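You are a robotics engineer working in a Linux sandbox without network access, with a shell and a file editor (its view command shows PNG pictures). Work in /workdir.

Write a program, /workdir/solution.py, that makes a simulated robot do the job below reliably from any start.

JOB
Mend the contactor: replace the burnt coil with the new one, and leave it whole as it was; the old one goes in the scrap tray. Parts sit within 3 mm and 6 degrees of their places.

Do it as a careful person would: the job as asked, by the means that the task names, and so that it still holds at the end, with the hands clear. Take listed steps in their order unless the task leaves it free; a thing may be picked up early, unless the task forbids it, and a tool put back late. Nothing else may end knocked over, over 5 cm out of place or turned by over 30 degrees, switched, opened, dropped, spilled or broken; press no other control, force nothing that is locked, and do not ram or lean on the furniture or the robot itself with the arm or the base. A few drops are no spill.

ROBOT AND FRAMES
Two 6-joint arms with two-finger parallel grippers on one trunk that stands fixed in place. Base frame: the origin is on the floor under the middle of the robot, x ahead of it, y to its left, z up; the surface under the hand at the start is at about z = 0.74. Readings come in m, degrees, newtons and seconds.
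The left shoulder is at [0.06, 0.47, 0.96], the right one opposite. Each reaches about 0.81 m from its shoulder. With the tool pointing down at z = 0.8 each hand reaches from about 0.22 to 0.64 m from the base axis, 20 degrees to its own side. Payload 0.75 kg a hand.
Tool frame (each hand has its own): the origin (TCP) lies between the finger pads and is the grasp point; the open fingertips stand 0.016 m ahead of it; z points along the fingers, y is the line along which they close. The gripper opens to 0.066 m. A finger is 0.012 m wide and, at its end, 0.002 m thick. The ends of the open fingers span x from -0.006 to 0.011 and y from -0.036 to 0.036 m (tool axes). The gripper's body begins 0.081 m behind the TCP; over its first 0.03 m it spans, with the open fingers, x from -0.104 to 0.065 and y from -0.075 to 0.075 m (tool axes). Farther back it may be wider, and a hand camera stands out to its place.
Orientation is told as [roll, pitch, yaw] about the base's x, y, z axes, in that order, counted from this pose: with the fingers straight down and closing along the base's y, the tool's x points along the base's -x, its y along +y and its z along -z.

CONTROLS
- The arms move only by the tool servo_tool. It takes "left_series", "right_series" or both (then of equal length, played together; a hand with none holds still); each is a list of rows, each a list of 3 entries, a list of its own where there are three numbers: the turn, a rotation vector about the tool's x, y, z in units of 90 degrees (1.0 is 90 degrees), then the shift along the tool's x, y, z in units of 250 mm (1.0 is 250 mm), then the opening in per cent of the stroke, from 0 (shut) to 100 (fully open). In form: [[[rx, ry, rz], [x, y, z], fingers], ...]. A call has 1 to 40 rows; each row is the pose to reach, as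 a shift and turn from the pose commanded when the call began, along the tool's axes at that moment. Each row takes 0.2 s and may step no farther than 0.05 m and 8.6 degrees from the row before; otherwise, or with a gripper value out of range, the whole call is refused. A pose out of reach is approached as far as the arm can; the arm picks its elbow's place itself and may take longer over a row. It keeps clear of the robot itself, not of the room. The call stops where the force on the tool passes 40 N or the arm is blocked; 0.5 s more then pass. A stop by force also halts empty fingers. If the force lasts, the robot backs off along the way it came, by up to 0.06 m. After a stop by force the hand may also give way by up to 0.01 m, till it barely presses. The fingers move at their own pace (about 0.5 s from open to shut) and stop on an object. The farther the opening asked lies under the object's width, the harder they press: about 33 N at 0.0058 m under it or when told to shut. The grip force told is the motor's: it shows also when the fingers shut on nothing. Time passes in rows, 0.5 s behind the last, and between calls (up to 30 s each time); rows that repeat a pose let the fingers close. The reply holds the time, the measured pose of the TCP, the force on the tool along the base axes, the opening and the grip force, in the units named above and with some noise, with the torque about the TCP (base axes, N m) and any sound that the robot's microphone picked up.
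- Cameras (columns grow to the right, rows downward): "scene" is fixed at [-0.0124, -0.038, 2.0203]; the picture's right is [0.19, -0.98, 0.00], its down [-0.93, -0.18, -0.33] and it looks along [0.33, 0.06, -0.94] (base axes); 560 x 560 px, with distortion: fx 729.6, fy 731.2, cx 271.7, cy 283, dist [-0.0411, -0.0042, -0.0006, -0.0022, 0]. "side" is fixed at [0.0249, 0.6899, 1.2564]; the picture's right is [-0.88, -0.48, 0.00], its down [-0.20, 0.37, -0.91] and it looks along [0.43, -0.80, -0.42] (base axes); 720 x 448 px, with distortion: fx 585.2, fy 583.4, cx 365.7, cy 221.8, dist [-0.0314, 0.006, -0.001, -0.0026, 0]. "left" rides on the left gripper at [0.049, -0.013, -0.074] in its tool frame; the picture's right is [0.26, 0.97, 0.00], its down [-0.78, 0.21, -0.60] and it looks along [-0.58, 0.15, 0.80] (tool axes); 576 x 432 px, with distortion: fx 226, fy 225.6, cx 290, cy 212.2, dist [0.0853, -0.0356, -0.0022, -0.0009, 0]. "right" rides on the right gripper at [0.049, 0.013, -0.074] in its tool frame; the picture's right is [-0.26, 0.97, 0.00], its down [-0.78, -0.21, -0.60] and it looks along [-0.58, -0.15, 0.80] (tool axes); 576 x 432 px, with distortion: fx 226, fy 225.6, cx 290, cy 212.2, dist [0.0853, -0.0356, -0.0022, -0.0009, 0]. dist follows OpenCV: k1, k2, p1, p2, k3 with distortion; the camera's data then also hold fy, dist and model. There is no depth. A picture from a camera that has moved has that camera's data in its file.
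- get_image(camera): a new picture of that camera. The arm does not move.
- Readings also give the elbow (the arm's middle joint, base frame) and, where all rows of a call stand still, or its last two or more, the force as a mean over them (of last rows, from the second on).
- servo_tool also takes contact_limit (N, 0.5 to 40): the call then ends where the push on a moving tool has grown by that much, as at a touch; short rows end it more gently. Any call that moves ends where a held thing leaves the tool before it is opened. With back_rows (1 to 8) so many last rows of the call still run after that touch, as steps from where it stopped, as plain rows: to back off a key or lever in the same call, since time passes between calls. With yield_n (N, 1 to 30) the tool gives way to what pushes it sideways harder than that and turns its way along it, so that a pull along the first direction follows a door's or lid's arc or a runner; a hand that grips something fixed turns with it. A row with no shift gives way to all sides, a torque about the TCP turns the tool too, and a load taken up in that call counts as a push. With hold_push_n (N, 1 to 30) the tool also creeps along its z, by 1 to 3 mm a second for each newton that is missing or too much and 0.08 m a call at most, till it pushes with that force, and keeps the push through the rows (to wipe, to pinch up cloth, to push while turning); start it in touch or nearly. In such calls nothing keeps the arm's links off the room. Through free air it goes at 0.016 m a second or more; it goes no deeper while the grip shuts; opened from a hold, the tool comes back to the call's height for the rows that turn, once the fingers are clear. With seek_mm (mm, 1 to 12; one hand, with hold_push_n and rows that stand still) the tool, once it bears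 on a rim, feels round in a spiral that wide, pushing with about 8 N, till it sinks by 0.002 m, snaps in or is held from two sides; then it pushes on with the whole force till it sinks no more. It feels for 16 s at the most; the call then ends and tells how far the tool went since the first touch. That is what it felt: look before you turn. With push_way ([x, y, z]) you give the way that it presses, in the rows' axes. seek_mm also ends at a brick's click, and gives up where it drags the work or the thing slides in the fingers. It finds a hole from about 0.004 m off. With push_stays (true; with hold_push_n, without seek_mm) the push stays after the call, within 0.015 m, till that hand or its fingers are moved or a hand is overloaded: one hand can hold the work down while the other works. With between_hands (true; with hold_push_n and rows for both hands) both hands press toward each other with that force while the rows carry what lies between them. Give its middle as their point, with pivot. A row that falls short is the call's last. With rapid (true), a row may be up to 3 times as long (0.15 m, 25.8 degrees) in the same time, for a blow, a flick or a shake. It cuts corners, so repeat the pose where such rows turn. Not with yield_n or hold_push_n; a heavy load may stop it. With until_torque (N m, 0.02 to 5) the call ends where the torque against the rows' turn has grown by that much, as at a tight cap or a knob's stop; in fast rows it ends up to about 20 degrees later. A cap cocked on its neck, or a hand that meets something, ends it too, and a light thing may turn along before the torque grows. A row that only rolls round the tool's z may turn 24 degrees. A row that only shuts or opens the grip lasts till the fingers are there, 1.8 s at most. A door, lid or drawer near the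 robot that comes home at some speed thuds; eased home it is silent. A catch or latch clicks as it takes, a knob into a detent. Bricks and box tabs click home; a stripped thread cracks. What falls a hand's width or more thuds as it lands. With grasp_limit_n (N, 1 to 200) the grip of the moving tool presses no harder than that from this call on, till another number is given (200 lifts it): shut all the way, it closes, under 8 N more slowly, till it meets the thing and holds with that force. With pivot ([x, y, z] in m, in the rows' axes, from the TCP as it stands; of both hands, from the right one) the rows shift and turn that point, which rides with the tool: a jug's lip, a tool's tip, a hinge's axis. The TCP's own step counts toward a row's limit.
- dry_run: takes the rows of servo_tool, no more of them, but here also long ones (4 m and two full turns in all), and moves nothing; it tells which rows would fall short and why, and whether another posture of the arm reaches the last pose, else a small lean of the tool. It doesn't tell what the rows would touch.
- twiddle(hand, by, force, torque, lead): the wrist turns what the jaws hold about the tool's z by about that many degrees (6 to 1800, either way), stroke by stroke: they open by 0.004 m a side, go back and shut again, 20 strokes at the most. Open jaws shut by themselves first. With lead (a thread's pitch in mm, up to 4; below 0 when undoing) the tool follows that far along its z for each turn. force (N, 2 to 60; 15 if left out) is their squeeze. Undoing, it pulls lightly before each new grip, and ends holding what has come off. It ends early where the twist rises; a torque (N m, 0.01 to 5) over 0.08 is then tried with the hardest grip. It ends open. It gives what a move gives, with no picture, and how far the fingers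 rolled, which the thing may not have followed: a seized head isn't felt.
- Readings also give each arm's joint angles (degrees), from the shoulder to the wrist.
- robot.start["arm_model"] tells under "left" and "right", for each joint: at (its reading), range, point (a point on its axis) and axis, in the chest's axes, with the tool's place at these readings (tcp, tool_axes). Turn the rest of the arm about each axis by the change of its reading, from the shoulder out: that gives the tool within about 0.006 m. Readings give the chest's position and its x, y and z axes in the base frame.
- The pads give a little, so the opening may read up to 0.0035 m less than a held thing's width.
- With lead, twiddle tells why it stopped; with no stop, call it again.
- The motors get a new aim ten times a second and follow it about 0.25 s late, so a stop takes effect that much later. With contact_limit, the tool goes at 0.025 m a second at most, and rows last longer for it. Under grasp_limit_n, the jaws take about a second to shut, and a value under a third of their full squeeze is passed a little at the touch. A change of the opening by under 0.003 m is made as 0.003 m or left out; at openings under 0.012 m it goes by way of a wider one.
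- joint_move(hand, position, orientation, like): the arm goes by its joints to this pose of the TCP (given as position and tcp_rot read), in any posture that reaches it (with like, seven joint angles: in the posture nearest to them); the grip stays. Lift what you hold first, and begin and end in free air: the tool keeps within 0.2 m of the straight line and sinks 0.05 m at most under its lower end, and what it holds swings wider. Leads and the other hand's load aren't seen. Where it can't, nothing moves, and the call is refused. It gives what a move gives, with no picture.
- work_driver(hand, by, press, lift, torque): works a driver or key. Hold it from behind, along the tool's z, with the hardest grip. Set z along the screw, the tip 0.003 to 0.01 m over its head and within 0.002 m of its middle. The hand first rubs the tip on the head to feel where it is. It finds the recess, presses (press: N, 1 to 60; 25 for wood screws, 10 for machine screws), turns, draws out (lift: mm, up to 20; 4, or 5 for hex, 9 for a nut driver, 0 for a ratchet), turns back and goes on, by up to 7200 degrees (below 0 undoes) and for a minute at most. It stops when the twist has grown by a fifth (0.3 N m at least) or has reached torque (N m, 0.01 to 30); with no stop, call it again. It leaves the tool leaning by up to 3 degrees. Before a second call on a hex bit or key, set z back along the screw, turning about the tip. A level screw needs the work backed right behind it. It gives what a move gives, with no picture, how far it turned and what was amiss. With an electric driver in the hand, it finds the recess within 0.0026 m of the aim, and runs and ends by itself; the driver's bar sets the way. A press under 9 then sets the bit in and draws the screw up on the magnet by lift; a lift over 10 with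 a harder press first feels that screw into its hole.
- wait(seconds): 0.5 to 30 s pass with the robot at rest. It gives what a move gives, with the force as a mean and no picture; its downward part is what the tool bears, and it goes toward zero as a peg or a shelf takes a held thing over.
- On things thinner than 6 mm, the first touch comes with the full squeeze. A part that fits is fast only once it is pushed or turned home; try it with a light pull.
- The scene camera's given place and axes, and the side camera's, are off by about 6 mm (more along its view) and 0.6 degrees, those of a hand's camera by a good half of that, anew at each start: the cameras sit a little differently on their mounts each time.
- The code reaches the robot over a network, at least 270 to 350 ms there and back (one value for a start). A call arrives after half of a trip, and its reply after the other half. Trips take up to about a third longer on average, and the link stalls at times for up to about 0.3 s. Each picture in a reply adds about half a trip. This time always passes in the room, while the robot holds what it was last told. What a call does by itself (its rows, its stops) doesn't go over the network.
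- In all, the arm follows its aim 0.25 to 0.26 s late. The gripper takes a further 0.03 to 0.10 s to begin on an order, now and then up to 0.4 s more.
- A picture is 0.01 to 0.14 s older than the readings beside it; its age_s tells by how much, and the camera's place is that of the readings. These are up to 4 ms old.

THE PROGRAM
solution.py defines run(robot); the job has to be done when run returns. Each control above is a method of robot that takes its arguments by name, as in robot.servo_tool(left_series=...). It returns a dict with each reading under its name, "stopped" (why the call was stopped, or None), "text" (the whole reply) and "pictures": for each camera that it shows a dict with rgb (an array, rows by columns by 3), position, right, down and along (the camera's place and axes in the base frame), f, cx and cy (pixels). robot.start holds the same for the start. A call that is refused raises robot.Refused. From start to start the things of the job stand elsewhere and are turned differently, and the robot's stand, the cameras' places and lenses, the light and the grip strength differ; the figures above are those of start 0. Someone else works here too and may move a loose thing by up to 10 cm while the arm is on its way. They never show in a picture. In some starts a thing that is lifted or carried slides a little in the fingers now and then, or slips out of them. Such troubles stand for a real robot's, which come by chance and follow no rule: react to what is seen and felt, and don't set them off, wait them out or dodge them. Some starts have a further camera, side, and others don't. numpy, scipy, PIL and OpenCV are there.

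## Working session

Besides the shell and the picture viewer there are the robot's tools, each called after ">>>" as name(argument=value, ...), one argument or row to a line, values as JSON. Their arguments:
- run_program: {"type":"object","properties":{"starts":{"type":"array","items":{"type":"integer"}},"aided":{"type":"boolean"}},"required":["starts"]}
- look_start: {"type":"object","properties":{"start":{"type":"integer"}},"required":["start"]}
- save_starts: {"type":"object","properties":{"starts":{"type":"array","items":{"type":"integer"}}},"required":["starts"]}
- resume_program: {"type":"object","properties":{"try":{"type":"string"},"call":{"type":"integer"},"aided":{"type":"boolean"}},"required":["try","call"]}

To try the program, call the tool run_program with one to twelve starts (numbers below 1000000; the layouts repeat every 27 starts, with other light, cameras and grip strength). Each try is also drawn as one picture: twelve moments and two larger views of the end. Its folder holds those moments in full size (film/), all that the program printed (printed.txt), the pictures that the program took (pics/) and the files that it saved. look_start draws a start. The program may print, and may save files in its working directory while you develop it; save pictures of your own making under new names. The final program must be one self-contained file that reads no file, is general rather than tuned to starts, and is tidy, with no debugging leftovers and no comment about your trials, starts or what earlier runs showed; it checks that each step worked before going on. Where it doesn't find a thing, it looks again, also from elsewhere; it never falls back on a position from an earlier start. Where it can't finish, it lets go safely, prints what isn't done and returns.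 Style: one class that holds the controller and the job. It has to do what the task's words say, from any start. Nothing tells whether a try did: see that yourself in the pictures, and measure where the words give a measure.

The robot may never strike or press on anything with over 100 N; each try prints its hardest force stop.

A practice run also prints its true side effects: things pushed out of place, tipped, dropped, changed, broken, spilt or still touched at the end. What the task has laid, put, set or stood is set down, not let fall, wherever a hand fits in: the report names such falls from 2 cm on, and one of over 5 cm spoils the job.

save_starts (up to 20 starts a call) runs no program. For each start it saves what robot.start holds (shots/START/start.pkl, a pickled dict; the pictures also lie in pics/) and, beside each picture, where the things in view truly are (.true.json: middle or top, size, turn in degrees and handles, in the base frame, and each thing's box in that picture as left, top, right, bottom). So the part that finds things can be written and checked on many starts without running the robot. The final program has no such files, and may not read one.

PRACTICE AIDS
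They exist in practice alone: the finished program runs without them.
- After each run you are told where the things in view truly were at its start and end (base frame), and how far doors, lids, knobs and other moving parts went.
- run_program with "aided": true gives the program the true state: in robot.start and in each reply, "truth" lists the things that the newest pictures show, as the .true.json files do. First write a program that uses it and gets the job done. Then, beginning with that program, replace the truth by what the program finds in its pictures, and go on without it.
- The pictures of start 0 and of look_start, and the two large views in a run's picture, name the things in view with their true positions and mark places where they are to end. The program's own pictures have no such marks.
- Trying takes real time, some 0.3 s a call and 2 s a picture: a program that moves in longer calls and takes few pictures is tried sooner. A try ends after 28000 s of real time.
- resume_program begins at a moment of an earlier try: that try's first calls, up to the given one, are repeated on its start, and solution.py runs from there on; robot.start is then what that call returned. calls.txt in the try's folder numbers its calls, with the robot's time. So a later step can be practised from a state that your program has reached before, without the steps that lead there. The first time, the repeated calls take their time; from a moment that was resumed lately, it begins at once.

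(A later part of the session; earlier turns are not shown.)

```bash
cd /workdir && cat src/c_hand.py; sed -n 1,420p src/d_job.py
```

```text
# ---------------------------------------------------------------- the hand (tool axes) and the arm

STROKE = 66 * MM
FINGERTIP = np.array([2.5, 0, 18]) * MM
# Lines of the outline of the finger at +y, as its camera sees it, counted from its gripping face.
FINGER_LINES = np.array([[(14.7, 18.6, -19.4), (6.9, 3.0, 18.3)], [(7.3, 0.2, 18.3), (-2.3, 0.1, 18.3)],
                         [(-2.3, 0.1, 18.3), (-25.4, 6.4, -49.4)]]) * MM
FINGER_BLADE = np.array([(7.3, 0, 18.3), (7, 3, 18.3), (-2.3, 0, 18.3), (-28, 7, -58), (21, 31, -50),
                         (18, 5, -40), (-26, 8, -72), (16, 8, -68), (16, 35, -62)]) * MM
FINGER_KNUCKLE = np.array([(x, y, z) for x, z in ((14, -24), (24, -41), (28.5, -49), (27, -56), (10, -60))
                           for y in (4, 36)]) * MM
JOINT_SIGNS = dict(left=(-1, 1, 1, -1, 1, -1), right=(1, 1, 1, 1, 1, 1))
JOINT_ZEROS = (0, -78.69, -11.31, 0, 0, 0)


def both_fingers(points, opening):
    points = points + [0, opening / 2, 0]
    return points * [1, -1, 1], points


def finger_edges(view, opening, correction):
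    """The fingers' outline as their camera should see it, dark against the mat."""
    counts = (24, 8, 36)
    line = np.vstack([np.linspace(a, b, n + 2)[1:-1] for (a, b), n in zip(FINGER_LINES, counts)])
    ways = np.repeat(FINGER_LINES[:, 1] - FINGER_LINES[:, 0], counts, 0)
    ways = np.vstack([ways * [-1, 1, -1], ways]) / np.tile(norm(ways), 2)[:, None]
    points = apply(correction, np.vstack(both_fingers(line, opening)))
    tones = [np.tile(TONES[side], (len(ways), 1)) for side in ("dark", "mat")]
    return edges_at(view, points, ways @ correction[:3, :3].T, *tones)


def hand_points(opening, flare=0.4):
    """Points on the fingers, the gripper's body and the camera, to be kept off other things."""
    finger = [(x, y, 18 - back) for back in (0, 6, 12, 20, 30, 42, 56, 72)
              for x in (-4 - 0.34 * back, 2.5, 9 + 0.2 * back + 8 * (back > 50))
              for y in (0, 3 + flare * back)]
    palm = [(x, y, -81) for x in (-104, -70, -35, 0, 35, 65) for y in (-75, -38, 0, 38, 75)]
    palm += [(x, y, -111) for x in (-104, 65) for y in (-75, 75)]
    camera = [(x, y, z) for x, z in ((42, -62), (66, -72)) for y in (-28, 0, 28)]
    points = np.vstack([*both_fingers(np.array(finger), 0), palm, camera]) * MM
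    travel = np.outer(np.repeat([-0.5, 0.5, 0], [len(finger), len(finger), len(palm + camera)]), [0, 1, 0])
    return points + np.multiply.outer(opening, travel)


def joints_for(arm, tool):
    """Azimuth, shoulder pitch, elbow bend, forearm roll, wrist pitch and tool roll for a pose."""
    upper, fore, hand = arm.lengths
    wrist = tool[..., :3, 3] - hand * tool[..., :3, 2] - arm.shoulder
    azimuth = np.arctan2(wrist[..., 1], wrist[..., 0])
    bend = np.arccos(np.clip((norm(wrist) ** 2 - upper ** 2 - fore ** 2) / (2 * upper * fore), -1, 1))
    pitch = (-np.arctan2(wrist[..., 2], norm(wrist[..., :2]))
             - np.arctan2(fore * np.sin(bend), upper + fore * np.cos(bend)))
    rest = turn("y", -pitch - bend) @ turn("z", -azimuth) @ tool @ turn("y", -np.pi / 2)
    return np.stack([azimuth, pitch, bend, np.arctan2(rest[..., 1, 0], -rest[..., 2, 0]),
                     np.arccos(np.clip(rest[..., 0, 0], -1, 1)),
                     np.arctan2(rest[..., 0, 1], rest[..., 0, 2])], -1)


def tool_for(arm, joints):
    """The tool's pose, as the motors tell it, at these joint angles."""
    upper, fore, hand = (shift([length, 0, 0]) for length in arm.lengths)
    q = np.moveaxis(joints, -1, 0)
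    return (shift(arm.shoulder) @ turn("z", q[0]) @ turn("y", q[1]) @ upper @ turn("y", q[2]) @ fore
            @ turn("x", q[3]) @ turn("y", q[4]) @ hand @ turn("x", q[5]) @ turn("y", np.pi / 2))


def rates(arm, joints, point=(0, 0, 0)):
    """How the tool turns, and how a point of it moves (rows), with each joint (columns)."""
    tools = tool_for(arm, joints + 1e-4 * np.eye(7, 6, -1)) @ shift(point)
    return np.hstack([rotvec_of(tools[1:] @ inverse(tools[0])), (tools[1:] - tools[0])[:, :3, 3]]).T / 1e-4


def joints_read(arm, reading):
    """The joint angles of a reading, made finer by the tool's position."""
    told = (np.delete(reading[arm.side + "_joint angles"], 2) * JOINT_SIGNS[arm.side] + JOINT_ZEROS) * DEG
    gap = reading[arm.side + "_position"] - tool_for(arm, told)[:3, 3]
    return told + np.linalg.pinv(rates(arm, told)[3:]) @ gap


def line_between(start, end, stride):
    """Poses in a straight line after start, up to end."""
    twist, way = rotvec_of(end @ inverse(start)), end[:3, 3] - start[:3, 3]
    count = int(max(norm(way) / stride, norm(twist) / (4 * DEG))) + 1
    part = np.arange(1, count + 1)[:, None] / count
    return shift(part * way) @ about(start[:3, 3], part * twist) @ start


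# ---------------------------------------------------------------- the table, as a map of heights

CELL = 2 * MM
MAP_ORIGIN, MAP_SHAPE = np.array([0.0, -0.7]), (700, 500)
MAP_POINTS = np.dstack([*np.meshgrid(*(MAP_ORIGIN[i] + CELL * np.arange(MAP_SHAPE[1 - i]) for i in (0, 1))),
                        np.full(MAP_SHAPE, TABLE)])


def look_up(grid, points):
    cells = ((points[..., :2] - MAP_ORIGIN) / CELL).round().astype(int)
    return grid[np.clip(cells[..., 1], 0, MAP_SHAPE[0] - 1), np.clip(cells[..., 0], 0, MAP_SHAPE[1] - 1)]


def widened(grid, margin):
    return cv2.dilate(grid, disc(round(margin / CELL)))


def distance_from(mask):
    return cv2.distanceTransform((~mask).astype(np.uint8), cv2.DIST_L2, 5) * CELL


def heights_of(name, at):
    """A map of the table with only this thing on it."""
    grid = np.full(MAP_SHAPE, TABLE, np.float32)
    for box in sorted(apply(at, corners(BODIES[name].low, BODIES[name].high)), key=lambda b: b[:, 2].max()):
        fill_hull(grid, (box[:, :2] - MAP_ORIGIN) / CELL, float(box[:, 2].max()))
    return grid


def clearance(ground, tools, points):
    """How high above the ground the lowest of the points stays, for each pose of the tool."""
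    placed = apply(tools, points)
    return (placed[..., 2] - look_up(ground, placed)).min(-1)


def rests_of(name):
    """Poses at the origin on each face (rows; upright first, then on either end) at many yaws."""
    tips = pose(np.array([(0, 0, 0), (1, 0, 0), (-1, 0, 0), (0, 1, 0), (0, -1, 0), (2, 0, 0)]) * np.pi / 2)
    tips = tips @ shift(-BODIES[name].middle)
    tips = raised(tips, -apply(tips, hull_of(name))[..., 2].min(1))
    return turn("z", np.arange(0, 360, 15) * DEG) @ tips[:, None]


def grasps_of(name, to_insert):
    """Tool poses in a part's frame: closing along any axis that fits, from all round that axis."""
    shape, grasps = BODIES[name], []
    for closing in (turn("z", np.pi / 2), np.eye(4), turn("x", np.pi / 2)):
        if 2 * shape.half @ np.abs(closing[:3, 1]) < STROKE - 8 * MM:
            tools = closing @ np.concatenate([turn("x", side) @ turn("y", np.arange(0, 360, 5) * DEG)
                                              for side in (0, np.pi)])
            pinch = shape.middle if abs(closing[2, 1]) > 0.5 else shape.pinch * UP
            if name == "cover" and to_insert:  # held near one end, so that the camera sees past it
                tools = tools[tools[:, 2, 0] < 0.05]
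                pinch = pinch + np.outer(np.sign(tools[:, 1, 0]), [0, 22 * MM, 0])
            grasps.append(shift(pinch) @ tools @ shift(-FINGERTIP))
    return np.concatenate(grasps)


def width_in(name, grasp):
    """How far apart the fingers stand when they hold a part in this grasp."""
    return 2 * np.abs(grasp[..., :3, 1]).round() @ BODIES[name].half


def squared(name, grip):
    """A part's pose in the hand once the shut fingers have turned it flat and centred it."""
    grip = about(FINGERTIP, np.cross(grip[:3, :3] @ grip[1, :3].round(), [0, 1, 0])) @ grip
    return shift([0, -middle_of(name, grip)[1], 0]) @ grip


def nearest_like(name, at, other):
    """Of the poses in which a thing looks the same as in this one, that nearest to the other."""
    count = BODIES[name].symmetry
    likes = at @ turn("z", np.arange(count) * 2 * np.pi / count)
    return likes[angle_between(other, likes).argmin()]


def misfit(name, at, goal):
    """Distance and angle between two poses of a part, like turns left aside."""
    distance = norm(middle_of(name, at) - middle_of(name, goal))
    return distance, angle_between(at, nearest_like(name, goal, at))


# ---------------------------------------------------------------- the job

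STEPS = (("cover", "aside"), ("carrier", "aside"), ("armature", "aside"), ("burnt coil", "tray"),
         ("new coil", "seat"), ("armature", "seat"), ("carrier", "seat"), ("cover", "seat"))
FAIR_FIT, GOOD_FIT, SURE_FIT, FINE_FIT = 0.35, 0.45, 0.55, 0.75  # shares of a thing's edges seen
SLACK = 11 * MM  # by which the fingers open wider than a part where there is little room
TOUCH = 13  # an upward force, in newtons, that the joints' friction does not explain
TRUNK_REACH, TRUNK_HEIGHT = 0.195, 0.11  # the hands keep off the robot by so much, ahead and above
SWEEP = [np.array([x, y, TABLE]) for y in (0.1, 0.25, -0.05, 0.4, -0.2) for x in (0.33, 0.48)]
# A part at the end of the reach may be taken with the hand canted toward either finger.
CANTS = about(FINGERTIP, np.outer([0, -16, 16], [DEG, 0, 0])) @ shift(np.outer([0, -3, -3], MM * UP))
# A motor leads its joint by the friction, and by a sag that grows with the lever of the hand's
# weight (first row turning down, second row up). A joint at rest sticks, then slips by a least step.
FRICTION = np.array([0.13, 0.35, 0.39, 0.16, 0.22, 0.17]) * DEG
SAG = np.array([[0, 4.0, 0.8, 2.2, 3.6, 0], [0, 0.95, 0.8, 2.2, 3.6, 0]]) * DEG
SLIP = np.array([0.14, 0.2, 0.45, 0.2, 0.28, 0.25]) * DEG
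JOINT_SETS = np.array(list(np.ndindex((2,) * 6)))[1:]
# Errors of the tool that count alike: about x, y, z and along x, y, z.
LEEWAY = np.array([0.9 * DEG, 0.9 * DEG, 0.6 * DEG, 0.5 * MM, 0.5 * MM, 1.8 * MM])


class Mender:
    """Drives both arms through the job. A step that goes wrong raises an error and is redone."""

    def __init__(self, robot):
        self.robot, self.reading = robot, robot.start
        self.arms = [self.new_arm(side) for side in ("left", "right")]
        self.things = {}  # the poses of the things that are not in a hand
        self.lost = {}  # where things were that went astray and have not been picked up since
        self.latched, self.troubled = True, False
        self.mat = np.ones(MAP_SHAPE, bool)
        self.backdrop = np.full(MAP_SHAPE, TABLE + 0.1, np.float32)

    def new_arm(self, side):
        """An arm's measures and state.

        aim holds the motors' angles and trim what has been learnt about their leads. skew and
        offset correct the tool's pose as read; fixes keeps those seen in other postures. mount is
        the camera's pose, and grip that of the held part, in the tool's axes.
        """
        start = self.robot.start
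        model = start["arm_model"][side]
        chain = np.array([model["point"][1], model["point"][3], model["point"][5], model["tcp"]])
        arm = SimpleNamespace(
            side=side, lengths=norm(np.diff(chain, axis=0)),
            shoulder=start["chest position"] + chain[0] @ np.array(start["chest axes"]),
            trim=np.zeros((2, 6)), parked=False, skew=np.eye(4), offset=np.zeros(3), fixed_at=None,
            fixes=[], mount=None, mount_score=-1.0, opening=STROKE, holds=None, grip=None)
        arm.angles = joints_read(arm, start)
        arm.aim = self.resting_aim(arm)
        return arm

    # ------------------------------------------------------------ moving

    def width(self, arm):
        return self.reading[arm.side + "_grip_width"]

    def push(self, arm):
        """The upward force on the tool."""
        return self.reading[arm.side + "_wrist_force"][2]

    def tool(self, arm, angles=None):
        """The tool's true pose: that of the joints, corrected by what the camera last saw."""
        read = tool_for(arm, arm.angles if angles is None else angles)
        true = arm.skew @ read
        true[..., :3, 3] = read[..., :3, 3] + arm.offset
        return true

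    def held(self, arm):
        """The pose of the held part."""
        return self.tool(arm) @ arm.grip

    def joints(self, arm, tools):
        """The joint angles at which the tool truly has these poses."""
        read = inverse(arm.skew) @ tools
        read[..., :3, 3] = tools[..., :3, 3] - arm.offset
        return joints_for(arm, read)

    def swung(self, arm, tool, rise):
        """The pose to which the shoulder alone brings the tool when it lifts it by that much."""
        angles = self.joints(arm, tool)
        return self.tool(arm, angles + np.eye(6)[1] * rise / rates(arm, angles)[5, 1])

    def leads(self, arm, angles):
        """By how much each motor has to lead its joint to turn it down (first row) or up."""
        return np.outer([-1, 1], FRICTION) + SAG * rates(arm, angles)[5] + arm.trim

    def resting_aim(self, arm):
        return arm.angles + self.leads(arm, arm.angles).mean(0)

    def reckon_aim(self, arm):
        """After a mishap, take the motors' aim to be one at which free joints would rest as they do."""
        arm.aim = arm.angles + np.clip(arm.aim - arm.angles, *self.leads(arm, arm.angles))

    def command(self, arm, aims):
        """Send the motors through these joint angles, in rows that servo_tool accepts."""
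        path = [arm.aim]
        for aim in aims:
            a, b = tool_for(arm, np.array([path[-1], aim]))
            rows = int(max(norm(b[:3, 3] - a[:3, 3]) / 0.04, angle_between(a, b) / (7 * DEG))) + 1
            path += list(np.linspace(path[-1], aim, rows + 1)[1:])
        for first in range(1, len(path), 40):
            aims = np.array(path[first:first + 40])
            rows = [[(rotvec_of(step) / (np.pi / 2)).tolist(), (step[:3, 3] / 0.25).tolist(),
                     float(100 * arm.opening / STROKE)]
                    for step in inverse(tool_for(arm, arm.aim)) @ tool_for(arm, aims)]
            self.reading = self.robot.servo_tool(**{arm.side + "_series": rows})
            arm.angles, arm.aim, arm.parked = joints_read(arm, self.reading), aims[-1], False
            self.check_move(arm)

    def check_move(self, arm):
        """Listen for the cover's latch, and raise an error if the move stopped or lost its load."""
        self.latched |= "snap" in self.reading.get("heard", "")
        trouble = self.reading["stopped"]
        if trouble:
            arm.trim[:] = 0
            arm.aim = self.resting_aim(arm)
        elif "out of reach" in self.reading["text"]:
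            trouble = "a pose is out of reach"
            self.reckon_aim(arm)
        if arm.holds and self.width(arm) < width_in(arm.holds, inverse(arm.grip)) - 8 * MM:
            name, arm.holds = arm.holds, None
            self.things[name] = self.held(arm)
            self.lose(name, "left the fingers")
        if trouble:
            raise RuntimeError(trouble)

    def follow(self, arm, path, free=True):
< truncated lines 298-320 >
...if arm.holds else FINGERTIP
        effects = rates(arm, arm.angles, point) / LEEWAY[:, None]
        return effects, effects @ (self.joints(arm, goal) - arm.angles)

    def nudge(self, arm, goal, free=True):
        """Make a short move with only those joints that are worth unsticking."""
        effects, wanted = self.errors(arm, goal)
        steps = np.linalg.pinv(effects * JOINT_SETS[:, None]) @ wanted
        steps = JOINT_SETS * np.sign(steps) * np.maximum(np.abs(steps), SLIP)
        reversing = steps * (arm.aim - self.resting_aim(arm)) < 0
        scatter = JOINT_SETS * SLIP * norm(effects.T) * np.where(reversing, 0.7, 0.5)
        best = np.argmin(np.hypot(norm(steps @ effects.T - wanted), norm(scatter)))
        self.follow(arm, [arm.angles + steps[best]], free)

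    def settle(self, arm, goal, leeways, tries=5):
        """Bring the tool within so many leeways of the goal; True if something bears it up."""
        if np.abs(self.errors(arm, goal)[1]).max() > 8:
            self.glide(arm, goal)
        for _ in range(tries):
            if self.push(arm) < TOUCH and np.abs(self.errors(arm, goal)[1]).max() > leeways:
                self.nudge(arm, goal)
        return self.push(arm) > TOUCH

    def descend(self, arm, goal, stride):
        """Go straight down to the goal in short steps; True if something bears the tool up."""
        height = self.tool(arm)[2, 3] - goal[2, 3]
        for level in np.linspace(height, 0, int(max(height, 0) / stride) + 2)[1:]:
            self.nudge(arm, raised(goal, level), free=False)
            before, height = height, self.tool(arm)[2, 3] - goal[2, 3]
            push, stalled = self.push(arm), before - height < 0.4 * stride
            if push > TOUCH or stalled and height - level > (4 if push > 10.5 else 6) * MM:
                return True
        return False

    def relax(self, arm):
        """Stop pressing: aim each joint where it stands."""
        self.command(arm, [self.resting_aim(arm)])

    def set_fingers(self, arm, opening):
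        arm.opening = min(opening, STROKE)
        self.command(arm, [arm.aim] * 2)

    def ground(self, margin, without=None):
        """Heights of everything on the table, each thing widened by the margin."""
        heights = [heights_of(name, at) for name, at in self.things.items() if name != without]
        return np.maximum(self.backdrop, widened(np.max(heights + [0 * self.backdrop], 0), margin))

    def recall_fix(self, arm, goal):
        """Correct the tool's pose as the camera did in the posture most like the goal's."""
        if arm.fixes:
            there, fixes = self.joints(arm, goal), arm.fixes + [(arm.fixed_at, arm.skew, arm.offset)]
            arm.fixed_at, arm.skew, arm.offset = min(fixes, key=lambda fix: np.abs(fix[0] - there).sum())

    def travel(self, arm, goal):
        """Go to the goal, or as low over it as is safe, rising no more than the ground demands."""
        self.recall_fix(arm, goal)
        start, points = self.tool(arm), hand_points(self.width(arm))
        margin = 18 * MM if arm.fixed_at is not None else 35 * MM
        if arm.holds:
            points, margin = np.vstack([points, apply(arm.grip, BODIES[arm.holds].points[::3])]), 14 * MM
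        first, last = self.joints(arm, np.array([start, goal]))
        count = int(max(norm((goal - start)[:3, 3]) / 0.025, np.abs(last - first).max() / (6 * DEG)))
        part = np.linspace(0, 1, count + 2)[:, None]
        tools = self.tool(arm, first + part * (last - first))
        lift = margin - clearance(self.ground(14 * MM), tools, points)
        apart = 0.025 * np.maximum(np.abs(part - part.T) * (count + 1) - 1.5, 0)
        heights = (tools[:, 2, 3] + lift - 0.7 * apart).max(1)  # ramps lead up to each obstacle
        tools = raised(tools, np.maximum(heights - tools[:, 2, 3], 0))
        self.follow(arm, self.joints(arm, np.concatenate([
            line_between(start, tools[0], 12 * MM), tools[1:],
            line_between(tools[-1], raised(goal, max(lift[-1], 0)), 15 * MM)])))

    def park(self, arm):
        if not arm.parked:
            self.travel(arm, shift([*arm.shoulder[:2] + [0.27, 0], TABLE + 0.24]) @ turn("y", np.pi))
            arm.parked = True

    def make_way(self, arm):
        """Park the other arm."""
        self.park(self.arms[arm is self.arms[0]])

    # ------------------------------------------------------------ looking

    def picture(self, camera):
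        return self.robot.get_image(camera=camera)["pictures"][camera]

    def calibrate(self, arm, picture):
        """Find where the camera sits on the hand from the outline of the open fingers."""
        view = view_of(picture)
        view.camera = inverse(tool_for(arm, arm.angles)) @ view.camera
        found = best_match(view, [lambda change: finger_edges(view, self.width(arm), change)],
                           spread(view.camera, (0.3, 0.3, 0.3), (2, 2, 4.5)), 24)
        if found and found.score > arm.mount_score:
            arm.mount, arm.mount_score = inverse(found.correction) @ view.camera, found.score

    def hand_view(self, arm):
        """A new view from the hand's camera, with the fingers masked out."""
        picture = self.picture(arm.side)
        if arm.mount_score < 0.95 and self.width(arm) > 60 * MM:
            self.calibrate(arm, picture)
        tool = self.tool(arm)
        view = view_of(picture, tool @ arm.mount)
        for shape in (FINGER_BLADE, FINGER_KNUCKLE):
            for finger in both_fingers(shape, self.width(arm)):
                fill_hull(view.free, project(view, apply(tool, finger)), 0)
        view.free = cv2.erode(view.free, np.ones((7, 7), np.uint8))
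        return view

    def scene_view(self):
        self.withdraw()
        return view_of(self.picture("scene"))

    def doubt(self, arm):
        """How unsure the tool's pose is; that grows with the way gone since the camera fixed it."""
        tilt, place = 3.0, 11.0
        if arm.fixed_at is not None:
            gone = np.abs(arm.angles - arm.fixed_at).sum() / DEG
            tilt, place = min(0.5 + 0.025 * gone, 2.5), min(1.2 + 0.07 * gone, 7.0)
        return spread(shift(self.tool(arm)[:3, 3]), [tilt] * 3, [place, place, min(place, 6)])

    def others(self, *names):
        """The poses of all things but these, with what the hands hold."""
        held = {arm.holds: self.held(arm) for arm in self.arms if arm.holds}
        return {name: at for name, at in {**self.things, **held}.items() if name not in names}

    def lose(self, name, reason):
        """Give up a thing's pose, so that it will be looked for again."""
        self.lost[name] = self.things.pop(name)
        raise RuntimeError(f"the {name} {reason}")

    def refix(self, arm, view, correction):
        """Correct the tool's pose, and with it the view's."""
        true, read = correction @ self.tool(arm), tool_for(arm, arm.angles)
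        arm.skew, arm.offset = pose(rotvec_of(true @ inverse(read))), true[:3, 3] - read[:3, 3]
        arm.fixed_at, view.camera = arm.angles, correction @ view.camera
        if not arm.holds:
            arm.fixes.append((arm.angles, arm.skew, arm.offset))

    def see_base(self, arm, view, without=None):
        """Fix the tool's pose by the contactor, which stands still."""
        whole = {name: at for name, at in self.things.items()
                 if name == "base" or name != without and self.is_seated(name)}
        for scale, tries in ((1, 24), (2, 60)):
            found = fit(view, [whole], self.others(*whole), self.doubt(arm) * scale, tries)
            if found and found.score > GOOD_FIT:
                self.refix(arm, view, inverse(found.correction))
                return
        raise RuntimeError("the contactor is not where it was expected")

    def see_loose(self, arm, view, name):
        """Look for a thing that lies on the table near its known place, and level the tool by it."""
        at, doubt = self.things[name], self.doubt(arm)
        if name == "armature":  # too slim to tell the tool's tilt or height
            doubt = doubt * np.array([0.05, 0.05, 1, 1.3, 1.3, 0.5])[:, None]
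        twists = np.vstack([doubt, spread(shift(middle_of(name, at)), (0.1, 0.1, 4), (4, 4, 0.1))])
        guesses = at @ turn("z", np.arange(4 if name == "new coil" else 1) * np.pi / 2)  # much alike
        found = fit(view, [{name: guess} for guess in guesses], self.others(name), twists, 30)
        if not found or found.score < GOOD_FIT:
            self.lose(name, "is not where it was expected")
        seen, up = found.poses[name], UP @ guesses[found.index][:3, :3]
        levelling = about(self.tool(arm)[:3, 3], np.cross(seen[:3, :3] @ up, UP))
        gap = middle_of(name, at) - middle_of(name, levelling @ seen)
        correction = shift(gap if arm.fixed_at is None and norm(gap) < 35 * MM else gap * UP) @ levelling
        self.refix(arm, view, correction)
        self.things[name] = correction @ seen

    def see_grip(self, arm, view, margin=0.0):
        """Measure how the held part sits; a change has to fit better by the margin. False if unseen."""
        name, tool, others = arm.holds, self.tool(arm), self.others(arm.holds)
        at, pads = self.held(arm), tool @ shift(10 * MM * UP)
        same, near = spread(pads, [0.1] * 3, [0.1] * 3), spread(pads, (0.6, 0.8, 0.6), (1.5, 0.8, 1.5))
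        slid = spread(pads, (0.8, 6, 0.8), (5, 0.8, 5))
        fits = [fit(view, [{name: at}], others, twists, tries)
                for twists, tries in ((same, 1), (near, 12), (slid, 40))]
        found = best_of(fits, (0, margin, margin + 0.08), FAIR_FIT)
        if found:
            arm.grip = inverse(tool) @ found.poses[name]
            return True
        swings = about(pads[:3, 3], np.outer(np.arange(15, 360, 15) * DEG, tool[:3, 1])) @ at
        found = fit(view, [{name: swing} for swing in swings], others, slid, 6)
        if found and found.score > GOOD_FIT:
            arm.grip = inverse(tool) @ found.poses[name]
            raise RuntimeError(f"the {name} has swung round in the fingers")
        return False

    def see_seated(self, arm, name):
        """Measure where a part lies in or on the contactor, trusting its seat if it sank home."""
        doubt, trust, least = 1, 0.35 if name == "armature" else 0.22, GOOD_FIT
        if name in self.lost:
            doubt, trust, least = 3, 0.1, SURE_FIT
        view, at, seat = self.hand_view(arm), self.things[name], self.seat_of(name)
        self.see_base(arm, view, without=name)
        guesses = ((seat, spread(seat, (0.1, 0.1, 0.6), (0.7, 0.7, 0.3)), 6),
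                   (at, doubt * spread(at, (4, 3, 1.5), (1.5, 1.5, 4)), 40 * doubt ** 2))
        found = best_of([fit(view, [{name: guess}], self.others(name), twists, tries)
                         for guess, twists, tries in guesses], (0, trust), least)
        if not found:
            self.lose(name, "can't be made out in the contactor")
        self.things[name] = found.poses[name]

    def see(self, arm, name):
        view = self.hand_view(arm)
        if self.is_seated(name):
            self.see_base(arm, view)
        else:
            self.see_loose(arm, view, name)

    def search(self, view, name, doubt=np.zeros((0, 6)), faces=1):
        """Look all over a view for a thing on the mat or in the tray; its fits, the best first."""
        others, rests, fits = self.others(name), rests_of(name)[:faces, :24 // BODIES[name].symmetry], []
        places = sightings(view, name, others, 3)
        if faces > 1 and "tray" in others:
            places.append(others["tray"][:3, 3] + TRAY_FLOOR * UP)
        for place in places:
            guesses = [{name: at} for at in shift(place) @ rests.reshape(-1, 4, 4)]
            if name == "base":
                for guess in guesses:
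                    guess["cover"] = raised(guess[name], BODIES["cover"].seat)
            twists = np.vstack([doubt, spread(shift(place), (0.1, 0.1, 5), (9, 9, 0.5))])
            found = fit(view, guesses, others, twists, 1)
            if found:
                guess = guesses[found.index][name]
                slid = (middle_of(name, found.poses[name]) - middle_of(name, guess)) * (1 - UP)
                found.at = shift(slid) @ about(place, rotvec_of(found.correction) * UP) @ guess
                fits.append(found)
        return sorted(fits, key=lambda found: -found.evidence)

    def hover(self, place):
        """Bring the nearer hand to where its camera sees all round a place on the table."""
        arm = self.arms[int(place[1] < 0)]
        way = place[:2] - arm.shoulder[:2]
        lean = np.arctan2(max(norm(way) - 0.45, 0), 0.32)
        self.make_way(arm)
        self.travel(arm, shift([*place[:2], TABLE]) @ turn("z", np.arctan2(way[1], way[0]))
                    @ turn("y", np.pi - lean) @ shift((arm.lengths[2] - 0.32 / np.cos(lean)) * UP))
        return arm

    def find(self, name):
        """Look for a thing from close by: where it was, where the scene camera hints, then all over."""
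        last = self.lost.get(name)
        if last is not None and name != "tray" and self.is_over_base(name, last, 30 * MM):
            arm = self.hover(self.things["base"][:3, 3])
            self.things[name] = raised(last, -clearance(self.ground(0), last, BODIES[name].points))
            with suppress(RuntimeError):
                return self.see_seated(arm, name)
            self.things.pop(name, None)
        hints = [found.at for found in self.search(self.scene_view(), name)]
        hints[1:1] = [] if last is None else [last]
        faces = 1 if name in ("base", "tray") else 6
        for place in [middle_of(name, at) for at in hints] + SWEEP:
            arm = self.hover(place)
            for found in self.search(self.hand_view(arm), name, self.doubt(arm), faces):
                on_mat = look_up(self.mat, apply(found.at, hull_of(name))).all()
                least = GOOD_FIT if name == "tray" else SURE_FIT if on_mat else FINE_FIT
                if found.score > least and found.size > 130:
                    self.things[name] = nearest_like(name, found.at, found.at if last is None else last)
                    return None
        raise RuntimeError(f"the {name} was not found")

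    def map_table(self, view):
        """Map the free mat round the contactor, and allow for what may rise beyond it."""
        on_mat = np.isin(colour_map(view), ("mat", "shade")) | silhouette(view, self.things, 4)
        mat = sample(on_mat.astype(np.uint8), project(view, MAP_POINTS))
        mat = cv2.morphologyEx(mat, cv2.MORPH_CLOSE, np.ones((7, 7), np.uint8))
        regions, base, ahead = cv2.connectedComponents(mat)[1], self.things["base"], MAP_POINTS[..., 0]
        self.mat = regions == look_up(regions, base[:3, 3])
        rise = np.minimum(2 * distance_from(self.mat), np.where(ahead > base[0, 3], 0.15, 0.015))
        self.backdrop = (TABLE + np.where(ahead < TRUNK_REACH, TRUNK_HEIGHT, rise)).astype(np.float32)

    def survey(self):
```

```bash
cd /workdir && sed -n 420,900p src/d_job.py
```

```text
    def survey(self):
        """Calibrate the hands' cameras, find the things and map the table."""
        for arm in self.arms:
            self.calibrate(arm, self.robot.start["pictures"][arm.side])
        view = self.scene_view()
        for name in ("base", "tray", "new coil"):
            fits = self.search(view, name)
            if fits and fits[0].score > GOOD_FIT:
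                self.things[name] = fits[0].at
            else:
                self.find(name)
            if name == "base":
                self.things.update({part: self.seat_of(part) for part, _ in STEPS[:4]})
        self.map_table(view)
        return True

    # ------------------------------------------------------------ planning

    def seat_of(self, name):
        return raised(self.things["base"], BODIES[name].seat)

    def is_seated(self, name):
        distance, angle = misfit(name, self.things[name], self.seat_of(name))
        return name != "base" and distance < 3.2 * MM and angle < 4 * DEG

    def is_over_base(self, name, at, margin=0.0):
        offset = apply(inverse(self.things["base"]), middle_of(name, at)[None])[0]
        return (np.abs(offset) < BODIES["base"].half + margin)[:2].all()

    def is_at(self, name, where):
        """Whether a part was last seen in its seat, aside or in the tray."""
        if where == "seat":
            return self.is_seated(name) and name not in self.lost and (name != "cover" or self.latched)
        if where == "aside":
            return not self.is_over_base(name, self.things[name])
        spot = apply(inverse(self.things["tray"]) @ self.things[name], hull_of(name))
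        return np.abs(spot[:, :2]).max() < 53 * MM and spot[:, 2].min() < TRAY_FLOOR + 4 * MM

    def free_spots(self, name, rests):
        """Poses for a part on the free mat, with a cost for those that are cramped or far off."""
        taken = ~self.mat | (self.ground(6 * MM, name) > TABLE + MM)
        for missing in self.lost.keys() - self.things.keys():
            taken |= norm((MAP_POINTS - self.lost[missing][:3, 3])[..., :2]) < 0.09
        room = distance_from(taken)
        places = MAP_POINTS[::10, ::10][room[::10, ::10] > 40 * MM]
        spots = (shift(places)[:, None] @ rests.reshape(-1, 4, 4)).reshape(-1, 4, 4)
        gap = look_up(room, apply(spots, BODIES[name].points[::12])).min(1)
        way = norm(spots[:, :2, 3] - self.things["base"][:2, 3])
        cost = (np.maximum(55 * MM - gap, 0) / (20 * MM)) ** 2 + 3 * way
        return spots[gap > 18 * MM], cost[gap > 18 * MM]

    def goals(self, name, where):
        """Poses in which a part may end up, with their costs."""
        if where == "aside":
            spots, costs = self.free_spots(name, pose(rotvec_of(self.things["base"])))
            far = np.min([norm(spots[:, :2, 3] - arm.shoulder[:2]) for arm in self.arms], 0) - 0.44
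            central = 0.14 - np.abs(spots[:, 1, 3])  # the middle is kept free for handing parts over
            return spots, costs + 15 * np.maximum(far, 0) + 10 * np.maximum(central, 0)
        if where == "tray":
            poses = raised(self.things["tray"], TRAY_FLOOR) @ rests_of(name)[0]
            return poses, np.zeros(len(poses))
        return self.seat_of(name)[None], np.zeros(1)

    def efforts(self, arm, name, places, grasps):
        """The cost of each grasp (columns) on the part at each place (rows); infinite if it fails."""
        if len(places) > 250:
            return np.vstack([self.efforts(arm, name, half, grasps) for half in np.array_split(places, 2)])
        tools = places[:, None] @ grasps
        span = norm(tools[..., :3, 3] - arm.offset - arm.lengths[2] * tools[..., :3, 2] - arm.shoulder)
        lean = np.arccos(np.clip(-tools[..., 2, 2], -1, 1))
        able = (span < 0.57) & (span > 0.27) & (lean < 56 * DEG) & (np.abs(tools[..., 2, 1]) < 0.4)
        costs, tools, span, lean = np.full(able.shape, np.inf), tools[able], span[able], lean[able]
        if able.any():
            _, shoulder, _, _, wrist, roll = self.joints(arm, tools).T / DEG
            limited = (shoulder > -13) | (wrist > 116) | (wrist < 20) | (np.abs(roll) > 160)
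            snug = (width_in(name, grasps) + SLACK)[np.nonzero(able)[1]]
            hands = hand_points(snug, flare=0), hand_points(snug), hand_points(STROKE)
            blocked, cramped, tight = (clearance(self.ground(margin * MM, name), tools, hand) < 0.5 * MM
                                       for margin, hand in zip((0, 6, 14), hands))
            stretch = np.maximum(span - 0.51, 0) / 0.025
            cost = (lean / (25 * DEG)) ** 2 + 3 * cramped + tight + stretch ** 3 + (roll / 180) ** 2
            costs[able] = np.where(limited | blocked, np.inf, cost)
        return costs

    def refuge(self, arm):
        """A pose on the mat for the held part, upright if may be, and not where it just went wrong."""
        self.mat &= norm((MAP_POINTS - self.held(arm)[:3, 3])[..., :2]) > 10 * MM
        for rests in rests_of(arm.holds):
            spots, costs = self.free_spots(arm.holds, rests)
            costs = costs + self.efforts(arm, arm.holds, spots, inverse(arm.grip)[None])[:, 0]
            if np.isfinite(costs).any():
                return spots[costs.argmin()]
        raise RuntimeError(f"there is no room to set down the {arm.holds}")

    def plan(self, name, where):
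        """The next move of a part toward its place: the arm, the grasp, the goal and its kind.

        Where no one grasp serves well at both ends, the part stops on the mat and is taken anew. A
        fallen part may have to stand on end before that, and even first be turned as it lies.
        """
        def efforts(places, grasps):
            return np.array([self.efforts(arm, name, places, grasps) for arm in self.arms])

        start, grasps, rests = self.things[name][None], grasps_of(name, where == "seat"), rests_of(name)
        grasps = grasps[np.minimum((start @ grasps)[:, 2, 2], grasps[:, 2, 2]) < -0.5]
        takes = grasps @ CANTS[:, None]
        picks = np.array([efforts(start, some) + cost for some, cost in zip(takes, (0, 15, 15))])
        cants, picks = picks.argmin(0), picks.min(0)
        ends, end_costs = self.goals(name, where)
        drops = efforts(ends, grasps) + end_costs[:, None]
        if where == "seat":
            drops += 12 * (grasps[:, 2, 2] > -np.cos(32 * DEG))
        costs = picks + drops
        for stands, bearable in ((rests[0], 7), (rests[1:3], np.inf), (rests[3:], np.inf)):
            if costs.min(initial=np.inf) < bearable:
                break
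            spots, spot_costs = self.free_spots(name, stands)
            keep = np.argsort(spot_costs + 20 * np.abs(spots[:, 1, 3]))[:1500]
            stops = efforts(spots[keep], grasps)
            onward = (stops + drops.min(1, initial=np.inf)[:, None]).min((0, 2)) + spot_costs[keep] + 3
            drops = stops + onward[:, None]
            if (picks + drops).min(initial=np.inf) < costs.min(initial=np.inf):
                costs, ends, where = picks + drops, spots[keep], "aside"
        if not np.isfinite(costs).any():
            self.lose(name, "can't be taken as it lies")
        side, end, grasp = np.unravel_index(costs.argmin(), costs.shape)
        return self.arms[side], takes[cants[side, 0, grasp], grasp], ends[end], where

    # ------------------------------------------------------------ handling

    def approach(self, arm, name, grasp):
        """Bring the open fingers just over a part, looking at it on the way."""
        planned = self.things[name]
        self.travel(arm, raised(planned @ grasp @ shift(-30 * MM * UP), 30 * MM))
        self.see(arm, name)
        distance, angle = misfit(name, self.things[name], planned)
        if distance > 20 * MM or angle > 12 * DEG:
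            raise RuntimeError(f"the {name} has moved")
        for _ in range(3):
            top, goal = apply(self.things[name], hull_of(name))[:, 2].max(), self.things[name] @ grasp
            depth = top - apply(goal, hand_points(STROKE))[:, 2].min()
            self.settle(arm, raised(goal, depth + 7 * MM), 3)
            self.see(arm, name)
            if norm((self.things[name] @ grasp - self.tool(arm))[:2, 3]) < 4 * MM:
                break

    def feel_for_mat(self, arm, name, goal):
        """Fix the tool's height by touch, beside a part too slim to show how far away it is."""
        if self.descend(arm, raised(goal, -25 * MM), 5 * MM):
            self.relax(arm)
            height = clearance(self.ground(0, name), self.tool(arm), hand_points(self.width(arm)))
            arm.offset = arm.offset - min(height, 8 * MM) * UP
        self.glide(arm, raised(goal, 4 * MM))

    def pick(self, arm, name, grasp):
        """Take hold of a part, and check by the fingers' width that it is held."""
        self.approach(arm, name, grasp)
        goal = self.things[name] @ grasp
        if clearance(self.ground(14 * MM, name), goal, hand_points(STROKE)) < 0:
            self.set_fingers(arm, width_in(name, grasp) + SLACK)
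        if name == "armature" and name in self.lost and not self.is_over_base(name, self.things[name]):
            self.feel_for_mat(arm, name, goal)
        if self.descend(arm, raised(goal, 1.5 * MM), 6 * MM) or self.settle(arm, goal, 1.5, tries=4):
            height = (self.tool(arm) - goal)[2, 3]
            if height > 6 * MM:
                self.lose(name, "does not let the fingers down beside it")
            self.relax(arm)
            self.glide(arm, raised(goal, height + 2 * MM))
        self.set_fingers(arm, 0)
        if abs(self.width(arm) - width_in(name, grasp) + 0.7 * MM) > 2.5 * MM:
            self.lose(name, "is not between the fingers")
        arm.holds, arm.grip = name, squared(name, inverse(self.tool(arm)) @ self.things.pop(name))
        self.lost.pop(name, None)
        self.latched &= name != "cover"

    def release(self, arm):
        """Let go of a part that rests on something, and rise to where the camera sees it."""
        self.relax(arm)
        self.things[arm.holds], arm.holds = self.held(arm), None
        self.set_fingers(arm, self.width(arm) + SLACK)
        self.glide(arm, raised(self.tool(arm), 38 * MM))
        self.set_fingers(arm, STROKE)

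    def set_down(self, arm, goal, in_tray=False):
        """Lower the held part until the mat or the tray bears it, let go and look at it."""
        name = arm.holds
        self.travel(arm, goal @ inverse(arm.grip))
        view = self.hand_view(arm)
        self.see_grip(arm, view)
        if in_tray:
            before = self.things["tray"]
            self.see_loose(arm, view, "tray")
            goal = self.things["tray"] @ inverse(before) @ goal
        tool = goal @ inverse(arm.grip)
        self.settle(arm, raised(tool, 8 * MM), 4)
        if not self.descend(arm, raised(tool, -24 * MM), 4 * MM):
            raise RuntimeError(f"nothing bears the {name}")
        self.release(arm)
        arm.offset = arm.offset + (middle_of(name, goal) - middle_of(name, self.things[name])) * UP
        self.things[name] = goal
        self.see_loose(arm, self.hand_view(arm), name)

    def line_up(self, arm, seat):
        """Look and correct until the shoulder alone lowers the held part into its guides."""
        name, shape = arm.holds, BODIES[arm.holds]
        foot, rim = hull_of(name)[::2], raised(seat, shape.rim - shape.seat)
        for look in range(5):
            view = self.hand_view(arm)
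            if not self.see_grip(arm, view, 0.1 if name == "armature" else 0):
                raise RuntimeError(f"the {name} can't be made out in the hand")
            self.see_base(arm, view)
            gap = (self.held(arm) - rim)[2, 3]
            miss = apply(inverse(rim) @ self.swung(arm, self.tool(arm), -gap) @ arm.grip, foot) - foot
            aligned = np.abs(miss[:, :2]).max() < (0.6 + 0.25 * look) * MM and np.ptp(miss[:, 2]) < 3 * MM
            if aligned and gap < 9 * MM:
                break
            over = self.swung(arm, rim @ inverse(arm.grip), gap if 3 * MM < gap < 7 * MM else 5 * MM)
            self.settle(arm, over, 1.2 if gap < 10 * MM else 2, tries=4)
        entered = self.swung(arm, self.tool(arm), (rim - self.held(arm))[2, 3] - 4 * MM)
        self.follow(arm, [self.joints(arm, entered)], free=False)

    def sink(self, arm, seat):
        """Lower the held part, circling under light pressure where it lands on a rim; True if home."""
        shape, tool = BODIES[arm.holds], seat @ inverse(arm.grip)
        circle = turn("z", np.arange(12) * np.pi / 6)[:, :3, 0]
        height = (self.tool(arm) - tool)[2, 3]
        landed = height > shape.rim - shape.seat - 2.5 * MM
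        for radius in np.array([1.5, 1.8, 2.4, 3]) * MM:
            if landed:
                self.relax(arm)
                ring = shift(radius * circle) @ raised(tool, height - 4.5 * MM)
                self.follow(arm, self.joints(arm, ring), free=False)
            self.descend(arm, raised(tool, -8 * MM), 4.5 * MM)
            height = (self.tool(arm) - tool)[2, 3]
            landed = height > 3 * MM
            if not landed:
                break
        return height < 4 * MM

    def insert(self, arm, seat):
        """Put the held part into its seat, let go and look at it."""
        name, shape = arm.holds, BODIES[arm.holds]
        self.glide(arm, raised(self.tool(arm), 20 * MM))
        self.see_grip(arm, self.hand_view(arm))
        self.travel(arm, seat @ inverse(arm.grip))
        for _ in range(3):
            self.line_up(arm, seat)
            if self.sink(arm, seat):
                self.release(arm)
                self.see_seated(arm, name)
                return
            self.relax(arm)
            self.glide(arm, raised(seat @ inverse(arm.grip), shape.rim - shape.seat + 12 * MM), 6 * MM)
        raise RuntimeError(f"the {name} does not go in")

    def press_home(self, arm):
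        """Push on the middle of the cover with shut fingers until it is heard to snap in."""
        over = self.tool(arm)
        top = apply(self.things["cover"], 2 * BODIES["cover"].middle[None])
        touching = shift((top - apply(over, FINGERTIP[None]))[0]) @ over
        self.set_fingers(arm, 0)
        self.settle(arm, raised(touching, 7 * MM), 4)
        for depth in np.arange(3, 46, 3) * MM:
            if not self.latched and self.push(arm) < 31:
                strayed = (self.tool(arm) - touching)[:3, 3] * (1 - UP)
                self.glide(arm, shift(-depth * UP - strayed) @ touching, 4 * MM, free=False)
        self.relax(arm)
        self.glide(arm, over)
        self.set_fingers(arm, STROKE)
        if not self.latched:
            raise RuntimeError("the cover does not snap in")

    # ------------------------------------------------------------ the whole

    def advance(self, name, where):
        """Make the next move that takes a part toward its place; True once it is seen to be there."""
        for thing in (name, "tray") if where == "tray" else (name,):
            if thing not in self.things:
                self.find(thing)
        if self.is_at(name, where):
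            return True
        arm, grasp, goal, where = self.plan(name, where)
        self.make_way(arm)
        self.pick(arm, name, grasp)
        if where == "seat":
            self.insert(arm, goal)
            if name == "cover" and self.is_seated(name):
                self.press_home(arm)
        else:
            self.set_down(arm, goal, in_tray=where == "tray")
        return False

    def recover(self):
        """Get the hands empty and clear after a step that went wrong."""
        for arm in self.arms:
            if arm.parked:
                continue
            self.relax(arm)
            if not arm.holds:
                self.set_fingers(arm, self.width(arm) + SLACK)
            if self.tool(arm)[2, 3] < TABLE + 0.12:
                self.glide(arm, raised(self.tool(arm), 30 * MM))
            self.reckon_aim(arm)
            if arm.holds:
                self.set_down(arm, self.refuge(arm))
            self.set_fingers(arm, STROKE)
        self.troubled = False

    def withdraw(self):
        for arm in self.arms:
            self.park(arm)
        return True

    def persist(self, step, *arguments):
        """Repeat a step until it reports success, clearing up after each mishap; False if in vain."""
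        for _ in range(12):
            try:
                if self.troubled:
                    self.recover()
                if step(*arguments):
                    return True
            except Exception as trouble:  # whatever it is, the hands must end empty and clear
                print(f"Trouble: {trouble}.")
                self.troubled = True
        return False

    def mend(self):
        steps = list(STEPS)
        if self.persist(self.survey):
            while steps and self.persist(self.advance, *steps[0]):
                del steps[0]
        self.persist(self.withdraw)
        if steps:
            print("Not done:", ", ".join(f"{name} to {where}" for name, where in steps))


def run(robot):
    Mender(robot).mend()
```

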